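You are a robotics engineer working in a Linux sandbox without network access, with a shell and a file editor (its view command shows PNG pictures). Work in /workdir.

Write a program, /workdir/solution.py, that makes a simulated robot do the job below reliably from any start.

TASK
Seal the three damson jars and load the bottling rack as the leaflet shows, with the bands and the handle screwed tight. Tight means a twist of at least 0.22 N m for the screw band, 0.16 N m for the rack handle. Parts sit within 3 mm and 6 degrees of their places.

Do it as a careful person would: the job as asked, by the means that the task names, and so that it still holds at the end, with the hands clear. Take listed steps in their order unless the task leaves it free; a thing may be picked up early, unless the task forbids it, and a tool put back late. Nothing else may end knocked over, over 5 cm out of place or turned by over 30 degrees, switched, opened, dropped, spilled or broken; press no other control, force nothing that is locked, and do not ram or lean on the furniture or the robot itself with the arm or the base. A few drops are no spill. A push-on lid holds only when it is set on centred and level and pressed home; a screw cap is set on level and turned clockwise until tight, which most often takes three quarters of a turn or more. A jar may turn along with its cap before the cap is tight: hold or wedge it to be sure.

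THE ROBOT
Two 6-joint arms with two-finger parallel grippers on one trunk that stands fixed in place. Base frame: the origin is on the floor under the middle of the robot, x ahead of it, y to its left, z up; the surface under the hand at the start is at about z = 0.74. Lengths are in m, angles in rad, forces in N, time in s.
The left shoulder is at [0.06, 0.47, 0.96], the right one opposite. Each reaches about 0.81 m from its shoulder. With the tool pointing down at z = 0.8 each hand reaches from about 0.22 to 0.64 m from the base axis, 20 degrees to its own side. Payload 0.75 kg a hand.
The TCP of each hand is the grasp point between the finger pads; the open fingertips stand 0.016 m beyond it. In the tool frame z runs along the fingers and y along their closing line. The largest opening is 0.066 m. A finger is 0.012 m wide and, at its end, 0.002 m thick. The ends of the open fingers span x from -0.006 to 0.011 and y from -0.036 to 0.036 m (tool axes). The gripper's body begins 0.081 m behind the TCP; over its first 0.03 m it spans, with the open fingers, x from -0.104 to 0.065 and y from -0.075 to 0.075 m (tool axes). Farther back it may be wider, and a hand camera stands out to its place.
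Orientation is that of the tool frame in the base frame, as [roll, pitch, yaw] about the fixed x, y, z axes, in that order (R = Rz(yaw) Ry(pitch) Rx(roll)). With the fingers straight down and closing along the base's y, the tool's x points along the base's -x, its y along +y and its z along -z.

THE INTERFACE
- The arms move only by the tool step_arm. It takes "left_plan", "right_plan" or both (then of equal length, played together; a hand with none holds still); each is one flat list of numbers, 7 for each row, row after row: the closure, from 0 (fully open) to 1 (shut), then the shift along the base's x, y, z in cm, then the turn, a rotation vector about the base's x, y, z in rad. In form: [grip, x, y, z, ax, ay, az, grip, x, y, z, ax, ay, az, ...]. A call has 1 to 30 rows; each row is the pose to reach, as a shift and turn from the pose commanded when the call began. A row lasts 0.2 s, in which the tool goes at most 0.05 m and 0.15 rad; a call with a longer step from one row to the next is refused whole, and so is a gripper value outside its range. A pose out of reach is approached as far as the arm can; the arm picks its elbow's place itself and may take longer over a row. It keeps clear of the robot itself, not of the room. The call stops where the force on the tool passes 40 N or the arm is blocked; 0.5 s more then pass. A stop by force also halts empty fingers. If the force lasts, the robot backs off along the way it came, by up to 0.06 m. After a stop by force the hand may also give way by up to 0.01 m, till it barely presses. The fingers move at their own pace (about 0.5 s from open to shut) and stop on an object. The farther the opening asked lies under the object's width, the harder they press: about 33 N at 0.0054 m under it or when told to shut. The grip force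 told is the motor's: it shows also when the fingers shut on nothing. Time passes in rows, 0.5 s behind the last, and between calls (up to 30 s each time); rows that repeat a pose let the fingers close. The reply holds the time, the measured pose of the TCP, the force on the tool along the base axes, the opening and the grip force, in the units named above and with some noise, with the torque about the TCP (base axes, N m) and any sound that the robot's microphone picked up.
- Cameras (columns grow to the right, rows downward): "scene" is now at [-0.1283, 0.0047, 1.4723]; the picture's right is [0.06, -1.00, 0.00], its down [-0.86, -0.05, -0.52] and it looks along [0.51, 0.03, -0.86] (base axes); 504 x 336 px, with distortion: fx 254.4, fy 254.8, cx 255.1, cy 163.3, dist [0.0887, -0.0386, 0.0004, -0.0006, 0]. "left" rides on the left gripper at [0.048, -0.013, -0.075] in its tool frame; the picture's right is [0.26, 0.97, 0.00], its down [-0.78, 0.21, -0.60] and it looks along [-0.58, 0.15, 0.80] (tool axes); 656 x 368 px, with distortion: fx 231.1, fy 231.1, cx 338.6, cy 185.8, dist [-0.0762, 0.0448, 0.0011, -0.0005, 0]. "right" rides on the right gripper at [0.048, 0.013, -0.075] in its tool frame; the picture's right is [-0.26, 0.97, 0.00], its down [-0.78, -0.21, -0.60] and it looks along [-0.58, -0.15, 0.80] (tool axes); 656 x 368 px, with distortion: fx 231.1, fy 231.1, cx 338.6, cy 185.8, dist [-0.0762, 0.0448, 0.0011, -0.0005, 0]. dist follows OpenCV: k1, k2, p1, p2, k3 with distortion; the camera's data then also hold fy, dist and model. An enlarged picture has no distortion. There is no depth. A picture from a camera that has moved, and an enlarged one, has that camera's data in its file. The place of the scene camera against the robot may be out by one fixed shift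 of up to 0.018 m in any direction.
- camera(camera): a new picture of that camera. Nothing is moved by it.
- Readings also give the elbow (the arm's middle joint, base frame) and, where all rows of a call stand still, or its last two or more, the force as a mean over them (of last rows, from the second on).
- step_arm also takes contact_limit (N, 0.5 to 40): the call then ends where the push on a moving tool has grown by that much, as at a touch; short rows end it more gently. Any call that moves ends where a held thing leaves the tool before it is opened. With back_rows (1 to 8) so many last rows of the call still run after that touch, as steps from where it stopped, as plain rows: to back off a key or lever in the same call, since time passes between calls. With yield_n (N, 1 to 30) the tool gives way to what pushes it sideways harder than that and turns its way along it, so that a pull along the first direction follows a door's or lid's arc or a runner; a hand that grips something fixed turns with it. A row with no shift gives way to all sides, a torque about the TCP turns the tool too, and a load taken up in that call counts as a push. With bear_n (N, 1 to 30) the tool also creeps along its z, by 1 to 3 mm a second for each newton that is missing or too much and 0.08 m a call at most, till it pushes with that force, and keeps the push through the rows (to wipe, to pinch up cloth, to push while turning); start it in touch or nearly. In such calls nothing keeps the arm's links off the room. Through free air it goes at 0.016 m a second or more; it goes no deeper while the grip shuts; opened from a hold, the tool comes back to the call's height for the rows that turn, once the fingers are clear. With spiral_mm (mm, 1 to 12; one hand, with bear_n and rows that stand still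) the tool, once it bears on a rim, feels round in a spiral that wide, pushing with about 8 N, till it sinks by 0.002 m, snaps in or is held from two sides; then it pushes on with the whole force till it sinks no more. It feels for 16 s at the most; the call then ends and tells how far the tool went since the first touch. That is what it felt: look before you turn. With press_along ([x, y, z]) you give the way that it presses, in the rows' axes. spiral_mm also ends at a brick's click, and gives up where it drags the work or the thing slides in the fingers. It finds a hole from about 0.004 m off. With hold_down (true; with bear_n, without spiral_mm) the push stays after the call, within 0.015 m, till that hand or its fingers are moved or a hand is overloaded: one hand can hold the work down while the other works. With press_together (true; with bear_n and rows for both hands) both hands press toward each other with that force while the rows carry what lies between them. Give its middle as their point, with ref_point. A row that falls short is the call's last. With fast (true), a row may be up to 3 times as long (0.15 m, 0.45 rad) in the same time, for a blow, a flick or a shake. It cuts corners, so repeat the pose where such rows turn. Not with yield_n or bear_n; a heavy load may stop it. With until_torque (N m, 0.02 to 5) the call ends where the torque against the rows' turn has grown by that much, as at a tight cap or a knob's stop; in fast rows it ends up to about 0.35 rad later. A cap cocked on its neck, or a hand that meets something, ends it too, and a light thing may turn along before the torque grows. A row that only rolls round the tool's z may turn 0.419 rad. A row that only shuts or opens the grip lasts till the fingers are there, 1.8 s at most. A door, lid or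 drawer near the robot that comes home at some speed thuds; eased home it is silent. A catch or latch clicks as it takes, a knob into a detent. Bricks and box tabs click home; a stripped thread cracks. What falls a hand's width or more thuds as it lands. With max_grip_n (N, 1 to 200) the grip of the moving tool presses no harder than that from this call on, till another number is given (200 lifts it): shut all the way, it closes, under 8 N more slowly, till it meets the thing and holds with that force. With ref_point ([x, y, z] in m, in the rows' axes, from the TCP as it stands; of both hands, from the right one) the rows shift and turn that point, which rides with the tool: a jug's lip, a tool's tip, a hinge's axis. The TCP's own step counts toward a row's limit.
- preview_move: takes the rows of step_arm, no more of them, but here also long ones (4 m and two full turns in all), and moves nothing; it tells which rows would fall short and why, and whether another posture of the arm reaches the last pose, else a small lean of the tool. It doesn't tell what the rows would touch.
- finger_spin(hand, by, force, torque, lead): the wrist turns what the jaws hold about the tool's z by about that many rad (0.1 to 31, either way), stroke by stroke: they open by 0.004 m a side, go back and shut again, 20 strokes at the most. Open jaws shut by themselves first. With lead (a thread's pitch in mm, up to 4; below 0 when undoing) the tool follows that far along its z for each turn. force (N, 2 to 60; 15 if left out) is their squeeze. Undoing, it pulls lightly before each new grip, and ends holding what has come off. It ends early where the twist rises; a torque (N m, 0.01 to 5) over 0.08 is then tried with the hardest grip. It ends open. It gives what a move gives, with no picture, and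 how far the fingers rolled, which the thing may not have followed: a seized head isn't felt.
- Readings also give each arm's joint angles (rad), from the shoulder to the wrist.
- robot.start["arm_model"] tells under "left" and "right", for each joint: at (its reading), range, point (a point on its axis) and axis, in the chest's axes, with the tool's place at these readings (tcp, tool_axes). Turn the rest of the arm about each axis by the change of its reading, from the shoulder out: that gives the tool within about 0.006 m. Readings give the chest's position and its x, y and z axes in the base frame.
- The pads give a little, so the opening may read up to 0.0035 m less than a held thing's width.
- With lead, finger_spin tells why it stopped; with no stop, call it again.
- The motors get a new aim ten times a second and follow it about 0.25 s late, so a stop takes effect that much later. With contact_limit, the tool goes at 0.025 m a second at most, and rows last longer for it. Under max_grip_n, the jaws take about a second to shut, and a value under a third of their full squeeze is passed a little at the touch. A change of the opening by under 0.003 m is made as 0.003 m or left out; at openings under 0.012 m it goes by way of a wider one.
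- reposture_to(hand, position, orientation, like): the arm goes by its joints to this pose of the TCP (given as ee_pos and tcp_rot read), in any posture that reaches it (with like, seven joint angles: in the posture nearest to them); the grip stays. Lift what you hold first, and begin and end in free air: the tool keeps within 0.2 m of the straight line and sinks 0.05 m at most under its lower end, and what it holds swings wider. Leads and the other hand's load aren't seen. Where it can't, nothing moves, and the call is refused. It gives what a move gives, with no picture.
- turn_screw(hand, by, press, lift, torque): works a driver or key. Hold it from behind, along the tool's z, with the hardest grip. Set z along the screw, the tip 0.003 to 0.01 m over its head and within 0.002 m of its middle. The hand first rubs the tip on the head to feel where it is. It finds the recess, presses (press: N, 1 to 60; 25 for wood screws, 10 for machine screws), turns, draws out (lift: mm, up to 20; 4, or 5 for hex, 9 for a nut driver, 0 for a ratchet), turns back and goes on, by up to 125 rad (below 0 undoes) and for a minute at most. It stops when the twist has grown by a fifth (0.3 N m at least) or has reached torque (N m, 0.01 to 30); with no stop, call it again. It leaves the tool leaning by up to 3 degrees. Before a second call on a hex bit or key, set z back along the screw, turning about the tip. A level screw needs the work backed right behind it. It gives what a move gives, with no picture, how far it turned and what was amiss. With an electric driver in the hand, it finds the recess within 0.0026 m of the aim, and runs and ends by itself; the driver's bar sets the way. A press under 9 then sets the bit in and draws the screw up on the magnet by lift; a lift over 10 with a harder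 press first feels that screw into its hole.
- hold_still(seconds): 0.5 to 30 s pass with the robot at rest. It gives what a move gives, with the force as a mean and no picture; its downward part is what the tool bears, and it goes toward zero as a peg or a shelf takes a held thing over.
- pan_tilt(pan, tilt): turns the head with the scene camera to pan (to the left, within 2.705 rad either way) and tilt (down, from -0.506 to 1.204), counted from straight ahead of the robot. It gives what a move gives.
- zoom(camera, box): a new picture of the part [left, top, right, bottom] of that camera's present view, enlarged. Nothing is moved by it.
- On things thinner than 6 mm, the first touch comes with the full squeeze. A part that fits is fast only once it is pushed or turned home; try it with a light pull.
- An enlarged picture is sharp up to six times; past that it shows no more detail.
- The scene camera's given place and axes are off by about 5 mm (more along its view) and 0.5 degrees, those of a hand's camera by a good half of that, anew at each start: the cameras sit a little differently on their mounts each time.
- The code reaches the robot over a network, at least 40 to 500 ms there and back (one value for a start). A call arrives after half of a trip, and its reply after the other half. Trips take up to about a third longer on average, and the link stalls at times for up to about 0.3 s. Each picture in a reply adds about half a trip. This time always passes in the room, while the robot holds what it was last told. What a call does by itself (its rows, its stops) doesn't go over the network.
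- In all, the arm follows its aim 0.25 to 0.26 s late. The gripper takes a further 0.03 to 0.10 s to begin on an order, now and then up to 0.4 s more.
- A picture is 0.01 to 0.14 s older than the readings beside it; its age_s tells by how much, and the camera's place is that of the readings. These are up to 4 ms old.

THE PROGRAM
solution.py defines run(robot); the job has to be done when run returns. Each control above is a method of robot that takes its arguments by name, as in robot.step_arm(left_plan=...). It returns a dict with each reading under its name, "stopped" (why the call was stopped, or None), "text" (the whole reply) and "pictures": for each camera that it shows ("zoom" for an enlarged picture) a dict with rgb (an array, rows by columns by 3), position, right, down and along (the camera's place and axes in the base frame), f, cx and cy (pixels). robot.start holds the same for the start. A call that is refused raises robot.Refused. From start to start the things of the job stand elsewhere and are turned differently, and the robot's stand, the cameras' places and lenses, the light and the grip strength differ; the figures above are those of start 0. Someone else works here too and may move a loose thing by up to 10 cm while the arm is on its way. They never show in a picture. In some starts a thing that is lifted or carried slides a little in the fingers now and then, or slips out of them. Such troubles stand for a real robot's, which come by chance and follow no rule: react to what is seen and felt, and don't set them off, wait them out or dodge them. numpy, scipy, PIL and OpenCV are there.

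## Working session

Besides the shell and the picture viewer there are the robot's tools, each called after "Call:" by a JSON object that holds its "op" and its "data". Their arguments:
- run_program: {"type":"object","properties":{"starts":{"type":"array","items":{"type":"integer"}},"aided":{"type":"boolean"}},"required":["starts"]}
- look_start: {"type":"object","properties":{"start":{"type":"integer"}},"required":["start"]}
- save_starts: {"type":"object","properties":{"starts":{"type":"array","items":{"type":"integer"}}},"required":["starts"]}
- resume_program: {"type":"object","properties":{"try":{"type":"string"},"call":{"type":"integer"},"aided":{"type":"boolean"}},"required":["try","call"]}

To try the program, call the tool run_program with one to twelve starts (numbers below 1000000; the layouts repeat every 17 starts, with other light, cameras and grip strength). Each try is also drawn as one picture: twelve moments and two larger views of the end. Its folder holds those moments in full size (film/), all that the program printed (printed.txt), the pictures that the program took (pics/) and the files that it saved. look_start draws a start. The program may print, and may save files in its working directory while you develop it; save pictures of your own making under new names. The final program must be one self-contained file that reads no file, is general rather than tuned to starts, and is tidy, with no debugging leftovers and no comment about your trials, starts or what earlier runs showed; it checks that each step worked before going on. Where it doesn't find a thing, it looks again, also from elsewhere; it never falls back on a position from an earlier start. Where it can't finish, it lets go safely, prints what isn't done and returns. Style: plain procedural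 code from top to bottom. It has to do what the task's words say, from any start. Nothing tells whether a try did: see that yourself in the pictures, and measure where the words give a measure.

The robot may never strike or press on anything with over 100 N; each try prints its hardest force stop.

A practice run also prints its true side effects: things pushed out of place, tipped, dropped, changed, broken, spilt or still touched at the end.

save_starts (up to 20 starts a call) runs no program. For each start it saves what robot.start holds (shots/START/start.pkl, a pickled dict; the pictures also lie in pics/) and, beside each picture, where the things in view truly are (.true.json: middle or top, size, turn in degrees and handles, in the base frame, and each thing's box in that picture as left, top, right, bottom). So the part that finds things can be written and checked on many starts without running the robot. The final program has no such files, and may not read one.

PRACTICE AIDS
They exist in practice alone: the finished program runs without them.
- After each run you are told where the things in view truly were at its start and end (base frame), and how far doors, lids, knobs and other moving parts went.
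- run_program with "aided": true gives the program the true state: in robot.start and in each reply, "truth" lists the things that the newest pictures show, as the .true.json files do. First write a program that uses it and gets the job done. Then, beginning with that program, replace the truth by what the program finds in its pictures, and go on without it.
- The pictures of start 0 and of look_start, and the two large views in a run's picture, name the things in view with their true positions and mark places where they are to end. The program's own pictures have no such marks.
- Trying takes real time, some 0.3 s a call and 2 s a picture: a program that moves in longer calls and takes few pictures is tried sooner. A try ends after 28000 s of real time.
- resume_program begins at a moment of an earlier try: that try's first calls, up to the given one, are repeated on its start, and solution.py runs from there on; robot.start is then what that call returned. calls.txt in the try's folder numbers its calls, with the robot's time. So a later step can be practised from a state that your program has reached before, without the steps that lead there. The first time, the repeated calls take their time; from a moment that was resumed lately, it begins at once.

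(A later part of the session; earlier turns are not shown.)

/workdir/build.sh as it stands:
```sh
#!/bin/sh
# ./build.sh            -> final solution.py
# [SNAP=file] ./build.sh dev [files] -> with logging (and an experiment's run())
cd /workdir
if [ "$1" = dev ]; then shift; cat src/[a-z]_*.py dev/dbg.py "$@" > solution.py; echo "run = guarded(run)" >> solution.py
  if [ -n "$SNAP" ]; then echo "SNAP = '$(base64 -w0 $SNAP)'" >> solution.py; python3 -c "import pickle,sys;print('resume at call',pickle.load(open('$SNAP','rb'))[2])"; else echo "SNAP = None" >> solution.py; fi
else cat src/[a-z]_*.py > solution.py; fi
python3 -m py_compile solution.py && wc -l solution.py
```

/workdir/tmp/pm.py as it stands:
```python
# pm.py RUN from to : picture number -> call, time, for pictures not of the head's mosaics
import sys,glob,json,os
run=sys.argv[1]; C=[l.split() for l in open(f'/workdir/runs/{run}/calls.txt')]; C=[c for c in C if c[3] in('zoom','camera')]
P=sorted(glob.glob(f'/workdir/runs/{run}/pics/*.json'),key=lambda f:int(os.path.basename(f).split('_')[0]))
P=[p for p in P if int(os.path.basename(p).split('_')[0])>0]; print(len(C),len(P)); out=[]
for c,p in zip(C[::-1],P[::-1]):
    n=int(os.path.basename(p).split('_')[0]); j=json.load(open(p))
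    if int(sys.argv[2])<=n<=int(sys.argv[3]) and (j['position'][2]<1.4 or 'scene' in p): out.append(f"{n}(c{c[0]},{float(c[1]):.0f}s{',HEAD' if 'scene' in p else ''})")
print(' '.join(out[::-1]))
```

```bash
cd /workdir && ./build.sh && python3 tmp/lint.py | grep -v shadows; wc -l solution.py; mkdir -p bak/17 && cp -r src solution.py bak/17/
```

```text
2535 solution.py
unused []
[]
2535 solution.py
```

Call:
{"op": "run_program", "data": {"starts": [229,230,231,232,233,235,236,237]}}

```text
start 229: the program ran to its end; ended at 2749 s after 1437 calls; force stops 0; side effects: none; picture: runs/053_start229/film.png
truly, at the start (base frame, m): bottling rack middle [0.373, -0.029, 0.757], turned -96.0 degrees; damson jar middle [0.578, 0.202, 0.786], turned 71.0 degrees; rubber ring middle [0.509, -0.22, 0.759], turned -90.0 degrees; glass lid middle [0.386, -0.336, 0.745], turned 178.0 degrees; damson jar middle [0.371, 0.208, 0.786], turned -15.0 degrees; rubber ring middle [0.509, -0.305, 0.759], turned -90.0 degrees; glass lid middle [0.284, -0.206, 0.745], turned -162.0 degrees; damson jar middle [0.644, 0.058, 0.786], turned 86.0 degrees; rubber ring middle [0.51, -0.39, 0.759], turned -90.0 degrees; glass lid middle [0.704, -0.369, 0.745], turned -108.0 degrees; bottling thermometer middle [0.382, -0.315, 0.758], turned 20.0 degrees; screw band middle [0.337, 0.332, 0.751], turned 166.0 degrees; screw band middle [0.516, 0.328, 0.751], turned -114.0 degrees; screw band middle [0.48, 0.23, 0.751], turned -50.0 degrees; rack handle middle [0.536, 0.087, 0.756], turned -109.0 degrees; ring rest middle [0.509, -0.305, 0.749], turned -90.0 degrees
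truly, at the end (base frame, m): bottling rack middle [0.372, -0.03, 0.757], turned -96.0 degrees; damson jar middle [0.333, -0.084, 0.79], turned -58.0 degrees; rubber ring middle [0.437, -0.038, 0.829], turned 141.0 degrees; glass lid middle [0.347, 0.03, 0.836], turned 56.0 degrees; damson jar middle [0.347, 0.03, 0.79], turned -99.0 degrees; rubber ring middle [0.347, 0.03, 0.829], turned 148.0 degrees; glass lid middle [0.334, -0.084, 0.836], turned 143.0 degrees; damson jar middle [0.437, -0.038, 0.79], turned 33.0 degrees; rubber ring middle [0.333, -0.084, 0.829], turned -160.0 degrees; glass lid middle [0.438, -0.038, 0.836], turned -130.0 degrees; bottling thermometer middle [0.372, -0.029, 0.859], turned -150.0 degrees; screw band middle [0.437, -0.038, 0.831], turned -146.0 degrees; screw band middle [0.347, 0.03, 0.831], turned -167.0 degrees; screw band middle [0.333, -0.084, 0.831], turned 53.0 degrees; rack handle middle [0.372, -0.03, 0.828], turned 147.0 degrees; ring rest middle [0.508, -0.305, 0.749], turned -89.0 degrees
Trying again: the jar does not sit right.
Trying again: the band is not where it was.
Trying again: the band does not go into its place.
Trying again: the band is not where it was.
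The rack is loaded. Twists felt (N m): handle 0.35, band 0.41, band 0.45, band 0.38.

start 230: the program ran to its end; ended at 2572 s after 1294 calls; force stops 0; side effects: none; picture: runs/053_start230/film.png
truly, at the start (base frame, m): bottling rack middle [0.449, 0.02, 0.757], turned -91.0 degrees; damson jar middle [0.553, 0.204, 0.786], turned -48.0 degrees; rubber ring middle [0.482, -0.229, 0.759], turned -88.0 degrees; glass lid middle [0.302, -0.362, 0.745], turned 124.0 degrees; damson jar middle [0.438, 0.334, 0.786], turned -65.0 degrees; rubber ring middle [0.484, -0.314, 0.759], turned -88.0 degrees; glass lid middle [0.724, -0.266, 0.745], turned -39.0 degrees; damson jar middle [0.351, 0.179, 0.786], turned -90.0 degrees; rubber ring middle [0.513, -0.385, 0.765], turned -77.0 degrees; glass lid middle [0.328, -0.246, 0.745], turned 34.0 degrees; bottling thermometer middle [0.436, -0.407, 0.793], turned 43.0 degrees; screw band middle [0.56, 0.339, 0.751], turned 72.0 degrees; screw band middle [0.491, 0.477, 0.751], turned -109.0 degrees; screw band middle [0.44, 0.187, 0.751], turned -121.0 degrees; rack handle middle [0.559, -0.397, 0.756], turned -155.0 degrees; ring rest middle [0.484, -0.314, 0.749], turned -88.0 degrees
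truly, at the end (base frame, m): bottling rack middle [0.448, 0.021, 0.757], turned -92.0 degrees; damson jar middle [0.412, -0.036, 0.79], turned -142.0 degrees; rubber ring middle [0.418, 0.079, 0.829], turned 125.0 degrees; glass lid middle [0.512, 0.02, 0.836], turned -52.0 degrees; damson jar middle [0.512, 0.019, 0.79], turned -74.0 degrees; rubber ring middle [0.513, 0.02, 0.829], turned -63.0 degrees; glass lid middle [0.418, 0.079, 0.836], turned -79.0 degrees; damson jar middle [0.417, 0.079, 0.79], turned -145.0 degrees; rubber ring middle [0.412, -0.035, 0.829], turned 62.0 degrees; glass lid middle [0.412, -0.036, 0.836], turned -117.0 degrees; bottling thermometer middle [0.448, 0.022, 0.859], turned -179.0 degrees; screw band middle [0.412, -0.036, 0.831], turned -104.0 degrees; screw band middle [0.512, 0.019, 0.831], turned 115.0 degrees; screw band middle [0.417, 0.079, 0.831], turned 76.0 degrees; rack handle middle [0.448, 0.021, 0.828], turned -165.0 degrees; ring rest middle [0.484, -0.314, 0.749], turned -88.0 degrees
Trying again: the jar is not where it was.
The rack is loaded. Twists felt (N m): handle 0.34, band 0.35, band 0.35, band 0.50.

start 231: the program ran to its end; ended at 2193 s after 955 calls; force stops 0; side effects: none; picture: runs/053_start231/film.png
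truly, at the start (base frame, m): bottling rack middle [0.351, 0.141, 0.757], turned -91.0 degrees; damson jar middle [0.27, 0.305, 0.786], turned -128.0 degrees; rubber ring middle [0.355, -0.051, 0.759], turned -90.0 degrees; glass lid middle [0.261, -0.078, 0.745], turned -132.0 degrees; damson jar middle [0.538, 0.171, 0.786], turned 25.0 degrees; rubber ring middle [0.354, -0.136, 0.759], turned -90.0 degrees; glass lid middle [0.65, -0.128, 0.745], turned -58.0 degrees; damson jar middle [0.285, 0.456, 0.786], turned -89.0 degrees; rubber ring middle [0.354, -0.221, 0.759], turned -90.0 degrees; glass lid middle [0.312, -0.379, 0.745], turned -99.0 degrees; bottling thermometer middle [0.563, 0.061, 0.762], turned -155.0 degrees; screw band middle [0.26, 0.585, 0.751], turned -161.0 degrees; screw band middle [0.39, 0.507, 0.751], turned -36.0 degrees; screw band middle [0.4, 0.364, 0.751], turned -74.0 degrees; rack handle middle [0.43, -0.265, 0.756], turned 163.0 degrees; ring rest middle [0.354, -0.136, 0.749], turned -90.0 degrees
truly, at the end (base frame, m): bottling rack middle [0.348, 0.145, 0.757], turned -91.0 degrees; damson jar middle [0.314, 0.088, 0.79], turned 150.0 degrees; rubber ring middle [0.414, 0.143, 0.829], turned -101.0 degrees; glass lid middle [0.316, 0.204, 0.836], turned -74.0 degrees; damson jar middle [0.414, 0.143, 0.79], turned -50.0 degrees; rubber ring middle [0.316, 0.203, 0.829], turned -8.0 degrees; glass lid middle [0.415, 0.143, 0.836], turned -91.0 degrees; damson jar middle [0.316, 0.204, 0.79], turned 149.0 degrees; rubber ring middle [0.314, 0.088, 0.829], turned 25.0 degrees; glass lid middle [0.314, 0.088, 0.836], turned 134.0 degrees; bottling thermometer middle [0.349, 0.145, 0.859], turned 129.0 degrees; screw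 band middle [0.414, 0.143, 0.831], turned 177.0 degrees; screw band middle [0.314, 0.088, 0.831], turned 86.0 degrees; screw band middle [0.316, 0.204, 0.831], turned 84.0 degrees; rack handle middle [0.348, 0.145, 0.828], turned 40.0 degrees
The rack is loaded. Twists felt (N m): handle 0.35, band 0.57, band 0.43, band 0.51.

start 232: the program ran to its end; ended at 2050 s after 1074 calls; force stops 0; side effects: none; picture: runs/053_start232/film.png
truly, at the start (base frame, m): bottling rack middle [0.387, 0.113, 0.757], turned -93.0 degrees; damson jar middle [0.601, 0.182, 0.786], turned -32.0 degrees; rubber ring middle [0.451, -0.088, 0.759], turned -93.0 degrees; glass lid middle [0.29, -0.067, 0.745], turned 9.0 degrees; damson jar middle [0.451, 0.433, 0.786], turned 66.0 degrees; rubber ring middle [0.447, -0.173, 0.759], turned -93.0 degrees; glass lid middle [0.349, -0.159, 0.745], turned -85.0 degrees; damson jar middle [0.286, 0.551, 0.786], turned -101.0 degrees; rubber ring middle [0.442, -0.257, 0.759], turned -93.0 degrees; glass lid middle [0.335, -0.283, 0.745], turned -41.0 degrees; bottling thermometer middle [0.534, -0.06, 0.755], turned -34.0 degrees; screw band middle [0.48, 0.559, 0.751], turned -130.0 degrees; screw band middle [0.36, 0.321, 0.751], turned 135.0 degrees; screw band middle [0.517, 0.322, 0.751], turned 132.0 degrees; rack handle middle [0.628, 0.092, 0.756], turned 152.0 degrees; ring rest middle [0.447, -0.173, 0.749], turned -93.0 degrees
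truly, at the end (base frame, m): bottling rack middle [0.385, 0.115, 0.757], turned -93.0 degrees; damson jar middle [0.449, 0.111, 0.79], turned -119.0 degrees; glass lid middle [0.449, 0.111, 0.836], turned -6.0 degrees; damson jar middle [0.356, 0.173, 0.79], turned -12.0 degrees; glass lid middle [0.355, 0.173, 0.836], turned 152.0 degrees; damson jar middle [0.349, 0.06, 0.79], turned 128.0 degrees; glass lid middle [0.349, 0.06, 0.836], turned 172.0 degrees; bottling thermometer middle [0.385, 0.114, 0.859], turned 69.0 degrees; screw band middle [0.349, 0.06, 0.831], turned -13.0 degrees; screw band middle [0.449, 0.111, 0.831], turned 88.0 degrees; screw band middle [0.356, 0.173, 0.831], turned -58.0 degrees; rack handle middle [0.385, 0.115, 0.828], turned 33.0 degrees
The rack is loaded. Twists felt (N m): handle 0.37, band 0.41, band 0.41, band 0.38.

start 233: the program ran to its end; ended at 1762 s after 907 calls; force stops 0; side effects: none; picture: runs/053_start233/film.png
truly, at the start (base frame, m): bottling rack middle [0.341, -0.078, 0.757], turned -91.0 degrees; damson jar middle [0.23, 0.104, 0.786], turned 105.0 degrees; rubber ring middle [0.395, -0.267, 0.759], turned -90.0 degrees; glass lid middle [0.284, -0.242, 0.745], turned 9.0 degrees; damson jar middle [0.24, 0.254, 0.786], turned -120.0 degrees; rubber ring middle [0.393, -0.352, 0.76], turned -87.0 degrees; glass lid middle [0.286, -0.34, 0.745], turned 135.0 degrees; damson jar middle [0.425, 0.352, 0.786], turned 40.0 degrees; rubber ring middle [0.394, -0.437, 0.759], turned -90.0 degrees; glass lid middle [0.233, -0.515, 0.745], turned -170.0 degrees; bottling thermometer middle [0.444, -0.354, 0.762], turned -98.0 degrees; screw band middle [0.527, 0.115, 0.751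], turned 43.0 degrees; screw band middle [0.327, 0.397, 0.751], turned -103.0 degrees; screw band middle [0.514, -0.049, 0.751], turned -78.0 degrees; rack handle middle [0.347, -0.365, 0.768], turned -108.0 degrees; ring rest middle [0.394, -0.352, 0.749], turned -90.0 degrees
truly, at the end (base frame, m): bottling rack middle [0.341, -0.078, 0.757], turned -91.0 degrees; damson jar middle [0.307, -0.133, 0.79], turned 137.0 degrees; rubber ring middle [0.307, -0.133, 0.829], turned -102.0 degrees; glass lid middle [0.307, -0.133, 0.836], turned 101.0 degrees; damson jar middle [0.309, -0.02, 0.79], turned 150.0 degrees; rubber ring middle [0.407, -0.078, 0.829], turned -71.0 degrees; glass lid middle [0.408, -0.077, 0.836], turned 30.0 degrees; damson jar middle [0.407, -0.078, 0.79], turned -94.0 degrees; rubber ring middle [0.309, -0.02, 0.829], turned -59.0 degrees; glass lid middle [0.174, -0.576, 0.745], turned -173.0 degrees; bottling thermometer middle [0.269, 0.131, 0.752], turned 46.0 degrees; screw band middle [0.527, 0.115, 0.751], turned 43.0 degrees; screw band middle [0.327, 0.397, 0.751], turned -103.0 degrees; screw band middle [0.514, -0.049, 0.751], turned -78.0 degrees; rack handle middle [0.534, -0.149, 0.756], turned -72.0 degrees; ring rest middle [0.394, -0.352, 0.749], turned -91.0 degrees
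Trying again: the jar is not where it was.
Trying again: no jar is found.
Trying again: no jar is found.
Trying again: no jar is found.
Trying again: the right arm was stopped: out of reach.
Trying again: the right arm was stopped: out of reach.
Trying again: the right arm was stopped: stopped in row 8 (right hand): the held thing left the tool; the commanded pose is now the measured one.
Trying again: the lid cannot be reached.
Trying again: the lid cannot be reached.
Trying again: the lid cannot be reached.
Trying again: the lid cannot be reached.
Trying again: the lid cannot be reached.
Trying again: the lid cannot be reached.
Trying again: the lid cannot be reached.
Giving up: the lid cannot be reached. Not done: lid, band, handle, thermometer.

start 235: the program ran to its end; ended at 2818 s after 1309 calls; force stops 0; side effects: none; picture: runs/053_start235/film.png
truly, at the start (base frame, m): bottling rack middle [0.466, 0.039, 0.757], turned -83.0 degrees; damson jar middle [0.312, 0.31, 0.786], turned -163.0 degrees; rubber ring middle [0.511, -0.185, 0.767], turned -85.0 degrees; glass lid middle [0.322, -0.189, 0.745], turned -115.0 degrees; damson jar middle [0.632, 0.32, 0.786], turned 24.0 degrees; rubber ring middle [0.462, -0.274, 0.759], turned -93.0 degrees; glass lid middle [0.575, -0.37, 0.745], turned 40.0 degrees; damson jar middle [0.462, 0.231, 0.786], turned 89.0 degrees; rubber ring middle [0.458, -0.358, 0.759], turned -93.0 degrees; glass lid middle [0.337, -0.322, 0.745], turned -119.0 degrees; bottling thermometer middle [0.533, -0.189, 0.789], turned 29.0 degrees; screw band middle [0.504, 0.53, 0.751], turned -128.0 degrees; screw band middle [0.397, 0.427, 0.751], turned -173.0 degrees; screw band middle [0.648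, 0.063, 0.751], turned 153.0 degrees; rack handle middle [0.316, -0.296, 0.756], turned -69.0 degrees; ring rest middle [0.462, -0.274, 0.749], turned -93.0 degrees
truly, at the end (base frame, m): bottling rack middle [0.462, 0.042, 0.757], turned -84.0 degrees; damson jar middle [0.528, 0.048, 0.79], turned -112.0 degrees; glass lid middle [0.424, 0.097, 0.836], turned -74.0 degrees; damson jar middle [0.435, -0.017, 0.79], turned -69.0 degrees; glass lid middle [0.435, -0.017, 0.836], turned 6.0 degrees; damson jar middle [0.424, 0.097, 0.79], turned -23.0 degrees; glass lid middle [0.527, 0.047, 0.836], turned 78.0 degrees; bottling thermometer middle [0.462, 0.043, 0.859], turned -4.0 degrees; screw band middle [0.424, 0.097, 0.831], turned -75.0 degrees; screw band middle [0.528, 0.048, 0.831], turned 81.0 degrees; screw band middle [0.435, -0.017, 0.831], turned 158.0 degrees; rack handle middle [0.462, 0.042, 0.828], turned -46.0 degrees; ring rest middle [0.462, -0.274, 0.749], turned -93.0 degrees
Trying again: the jar is not seen in its place.
The rack is loaded. Twists felt (N m): handle 0.35, band 0.42, band 0.43, band 0.42.

start 236: the program ran to its end; ended at 2009 s after 1012 calls; force stops 0; side effects: none; picture: runs/053_start236/film.png
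truly, at the start (base frame, m): bottling rack middle [0.331, 0.103, 0.757], turned 0.0 degrees; damson jar middle [0.364, 0.29, 0.786], turned -175.0 degrees; rubber ring middle [0.393, -0.074, 0.76], turned -88.0 degrees; glass lid middle [0.241, -0.261, 0.745], turned -149.0 degrees; damson jar middle [0.514, 0.4, 0.786], turned -20.0 degrees; rubber ring middle [0.386, -0.159, 0.759], turned -90.0 degrees; glass lid middle [0.553, 0.073, 0.745], turned 17.0 degrees; damson jar middle [0.23, 0.41, 0.786], turned -64.0 degrees; rubber ring middle [0.386, -0.244, 0.759], turned -90.0 degrees; glass lid middle [0.343, -0.375, 0.745], turned -100.0 degrees; bottling thermometer middle [0.256, -0.172, 0.789], turned 82.0 degrees; screw band middle [0.276, 0.627, 0.751], turned -118.0 degrees; screw band middle [0.396, 0.385, 0.751], turned 94.0 degrees; screw band middle [0.555, 0.222, 0.751], turned -136.0 degrees; rack handle middle [0.343, -0.1, 0.765], turned -106.0 degrees; ring rest middle [0.386, -0.159, 0.749], turned -90.0 degrees
truly, at the end (base frame, m): bottling rack middle [0.328, 0.104, 0.757], turned -1.0 degrees; damson jar middle [0.271, 0.072, 0.79], turned 103.0 degrees; rubber ring middle [0.329, 0.169, 0.829], turned -52.0 degrees; glass lid middle [0.384, 0.071, 0.836], turned 87.0 degrees; damson jar middle [0.384, 0.071, 0.79], turned -116.0 degrees; rubber ring middle [0.271, 0.072, 0.829], turned 151.0 degrees; glass lid middle [0.329, 0.169, 0.836], turned 19.0 degrees; damson jar middle [0.329, 0.169, 0.79], turned -170.0 degrees; rubber ring middle [0.384, 0.071, 0.829], turned -29.0 degrees; glass lid middle [0.271, 0.072, 0.836], turned 165.0 degrees; bottling thermometer middle [0.328, 0.103, 0.859], turned 157.0 degrees; screw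 band middle [0.329, 0.169, 0.831], turned -4.0 degrees; screw band middle [0.271, 0.072, 0.831], turned -116.0 degrees; screw band middle [0.384, 0.071, 0.831], turned 44.0 degrees; rack handle middle [0.328, 0.104, 0.828], turned -167.0 degrees; ring rest middle [0.385, -0.16, 0.749], turned -91.0 degrees
The rack is loaded. Twists felt (N m): handle 0.42, band 0.53, band 0.41, band 0.37.

start 237: the program ran to its end; ended at 2102 s after 923 calls; force stops 0; side effects: none; picture: runs/053_start237/film.png
truly, at the start (base frame, m): bottling rack middle [0.35, 0.09, 0.757], turned -90.0 degrees; damson jar middle [0.525, 0.278, 0.786], turned 63.0 degrees; rubber ring middle [0.392, -0.124, 0.759], turned -89.0 degrees; glass lid middle [0.28, -0.108, 0.745], turned -147.0 degrees; damson jar middle [0.367, 0.288, 0.786], turned 24.0 degrees; rubber ring middle [0.393, -0.209, 0.759], turned -89.0 degrees; glass lid middle [0.606, -0.27, 0.745], turned 53.0 degrees; damson jar middle [0.22, 0.385, 0.786], turned -65.0 degrees; rubber ring middle [0.395, -0.294, 0.759], turned -89.0 degrees; glass lid middle [0.299, -0.235, 0.745], turned 115.0 degrees; bottling thermometer middle [0.24, -0.112, 0.752], turned 43.0 degrees; screw band middle [0.309, 0.459, 0.751], turned 170.0 degrees; screw band middle [0.552, 0.396, 0.751], turned 1.0 degrees; screw band middle [0.51, 0.565, 0.751], turned 45.0 degrees; rack handle middle [0.57, 0.087, 0.764], turned 2.0 degrees; ring rest middle [0.393, -0.209, 0.749], turned -89.0 degrees
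truly, at the end (base frame, m): bottling rack middle [0.348, 0.092, 0.757], turned -90.0 degrees; damson jar middle [0.413, 0.093, 0.79], turned -8.0 degrees; rubber ring middle [0.314, 0.036, 0.829], turned -160.0 degrees; glass lid middle [0.316, 0.151, 0.836], turned 152.0 degrees; damson jar middle [0.314, 0.036, 0.79], turned -95.0 degrees; glass lid middle [0.413, 0.093, 0.836], turned 86.0 degrees; damson jar middle [0.316, 0.15, 0.79], turned 177.0 degrees; glass lid middle [0.314, 0.036, 0.836], turned 164.0 degrees; bottling thermometer middle [0.348, 0.093, 0.859], turned -147.0 degrees; screw band middle [0.314, 0.036, 0.831], turned 172.0 degrees; screw band middle [0.413, 0.093, 0.831], turned 165.0 degrees; screw band middle [0.316, 0.15, 0.831], turned 160.0 degrees; rack handle middle [0.348, 0.092, 0.828], turned 15.0 degrees; ring rest middle [0.393, -0.209, 0.749], turned -89.0 degrees
The rack is loaded. Twists felt (N m): handle 0.42, band 0.36, band 0.45, band 0.44.
```

```bash
cd /workdir; ls runs/053_start233 | head; grep -n reposture runs/053_start233/calls.txt | head -40; tail -3 runs/053_start233/calls.txt; wc -l src/*.py
```

```text
calls.txt
film
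film.png
pics
printed.txt
solution.py
1:1 0.8 s reposture_to
2:2 1.6 s reposture_to
657:657 1524.2 s reposture_to
690:690 1570.3 s reposture_to
723:723 1607.7 s reposture_to
905 1761.4 s zoom
906 1761.6 s zoom
907 1761.8 s zoom
   181 src/a_core.py
   308 src/c_vision.py
   187 src/d_motion.py
   165 src/e_space.py
   197 src/f_look.py
    67 src/g_cups.py
   410 src/g_find.py
   278 src/h_plan.py
   284 src/i_hands.py
   367 src/j_steps.py
    91 src/k_main.py
  2535 total
```

View /workdir/runs/053_start233/film.png

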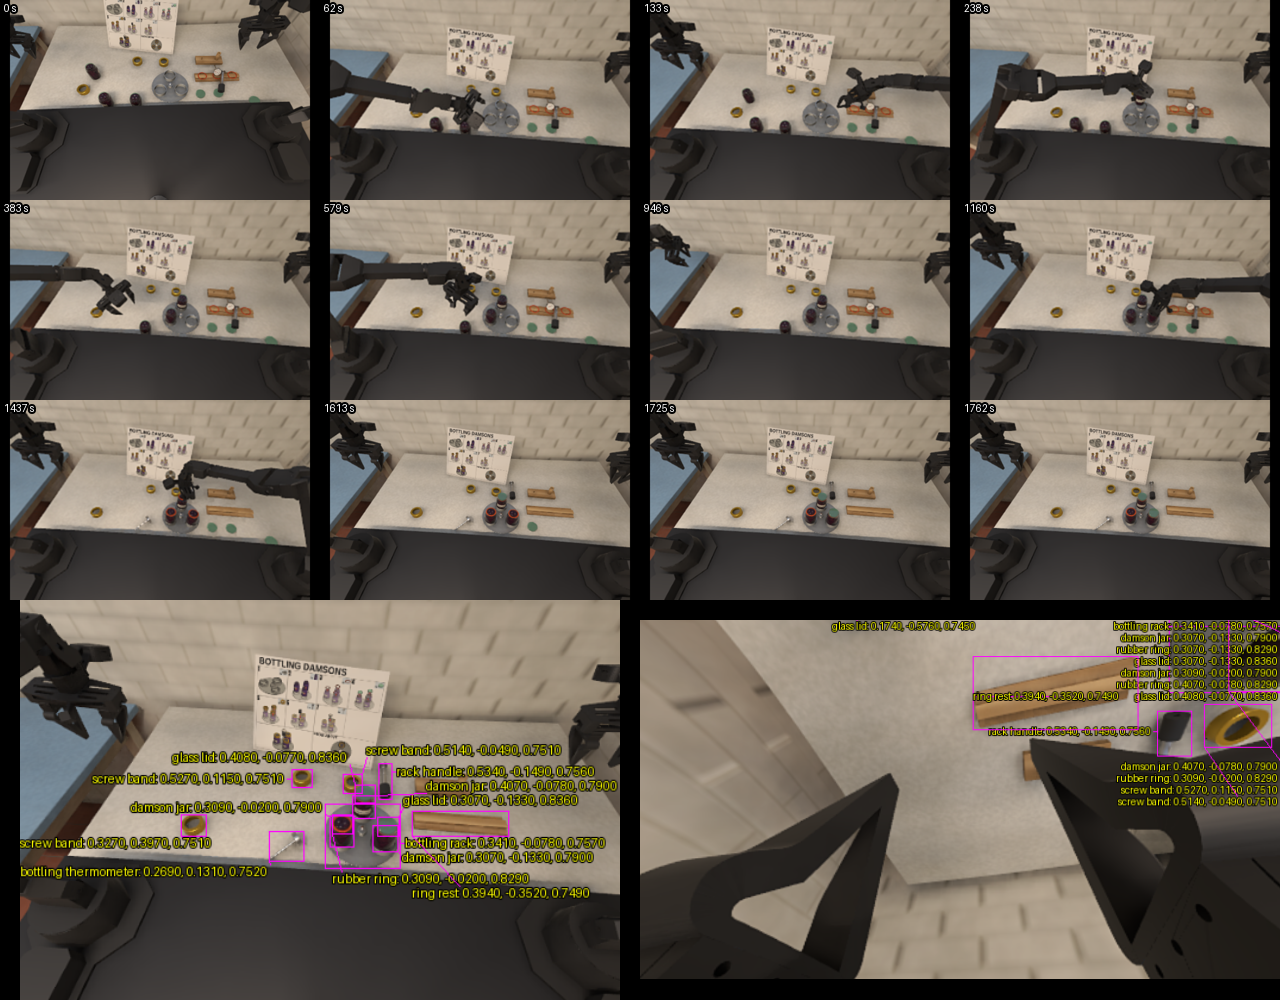

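```bash
cd /workdir && sed -n 625,730p runs/053_start233/calls.txt | awk '{printf "%s:%s:%s ", $1,$2,substr($4,1,4)}'; echo; python3 tmp/pm.py 053_start233 600 760
```

```text
625:1458.2:step 626:1460.6:step 627:1460.7:zoom 628:1466.4:step 629:1470.9:step 630:1471.0:zoom 631:1472.8:step 632:1472.9:zoom 633:1474.5:step 634:1476.5:step 635:1477.9:step 636:1479.9:step 637:1482.3:step 638:1488.1:step 639:1488.2:zoom 640:1491.9:step 641:1493.3:step 642:1495.1:step 643:1496.7:step 644:1496.8:zoom 645:1498.5:step 646:1499.9:step 647:1502.1:step 648:1502.3:zoom 649:1507.8:step 650:1514.5:step 651:1518.5:step 652:1518.6:zoom 653:1520.4:step 654:1520.5:zoom 655:1522.2:step 656:1523.4:step 657:1524.2:repo 658:1526.2:step 659:1533.0:step 660:1535.0:step 661:1535.1:came 662:1535.3:zoom 663:1535.5:zoom 664:1535.6:zoom 665:1535.8:zoom 666:1536.0:zoom 667:1536.1:zoom 668:1536.3:zoom 669:1536.5:zoom 670:1536.6:zoom 671:1536.8:zoom 672:1537.0:zoom 673:1537.1:zoom 674:1537.3:zoom 675:1537.5:zoom 676:1537.6:zoom 677:1537.8:zoom 678:1538.0:zoom 679:1538.2:zoom 680:1547.7:step 681:1547.8:zoom 682:1551.6:step 683:1551.7:zoom 684:1555.2:step 685:1559.1:step 686:1559.2:zoom 687:1563.5:step 688:1563.7:zoom 689:1569.5:step 690:1570.3:repo 691:1572.1:step 692:1576.6:step 693:1576.7:came 694:1576.8:zoom 695:1577.0:zoom 696:1577.2:zoom 697:1577.3:zoom 698:1577.5:zoom 699:1577.7:zoom 700:1577.8:zoom 701:1578.0:zoom 702:1578.2:zoom 703:1578.3:zoom 704:1578.5:zoom 705:1578.7:zoom 706:1578.8:zoom 707:1579.0:zoom 708:1579.2:zoom 709:1579.3:zoom 710:1579.5:zoom 711:1579.7:zoom 712:1590.3:step 713:1593.9:step 714:1594.0:zoom 715:1595.8:step 716:1596.0:zoom 717:1597.5:step 718:1599.6:step 719:1601.0:step 720:1603.2:step 721:1605.7:step 722:1606.9:step 723:1607.7:repo 724:1609.5:step 725:1613.0:step 726:1613.1:came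 727:1613.2:zoom 728:1613.4:zoom 729:1613.6:zoom 730:1613.7:zoom 
498 498
600(c553,1275s) 604(c556,1292s) 606(c558,1294s) 614(c566,1309s) 620(c572,1319s) 623(c575,1327s) 625(c577,1334s) 629(c580,1369s) 631(c582,1371s) 639(c590,1392s) 645(c596,1402s) 649(c600,1414s) 651(c602,1416s) 658(c609,1429s) 667(c617,1442s) 670(c620,1448s) 677(c627,1461s) 680(c630,1471s) 682(c632,1473s) 689(c639,1488s) 694(c644,1497s) 698(c648,1502s) 703(c652,1519s) 705(c654,1520s) 712(c661,1535s,HEAD) 732(c681,1548s) 734(c683,1552s) 737(c686,1559s) 739(c688,1564s) 744(c693,1577s,HEAD)
```

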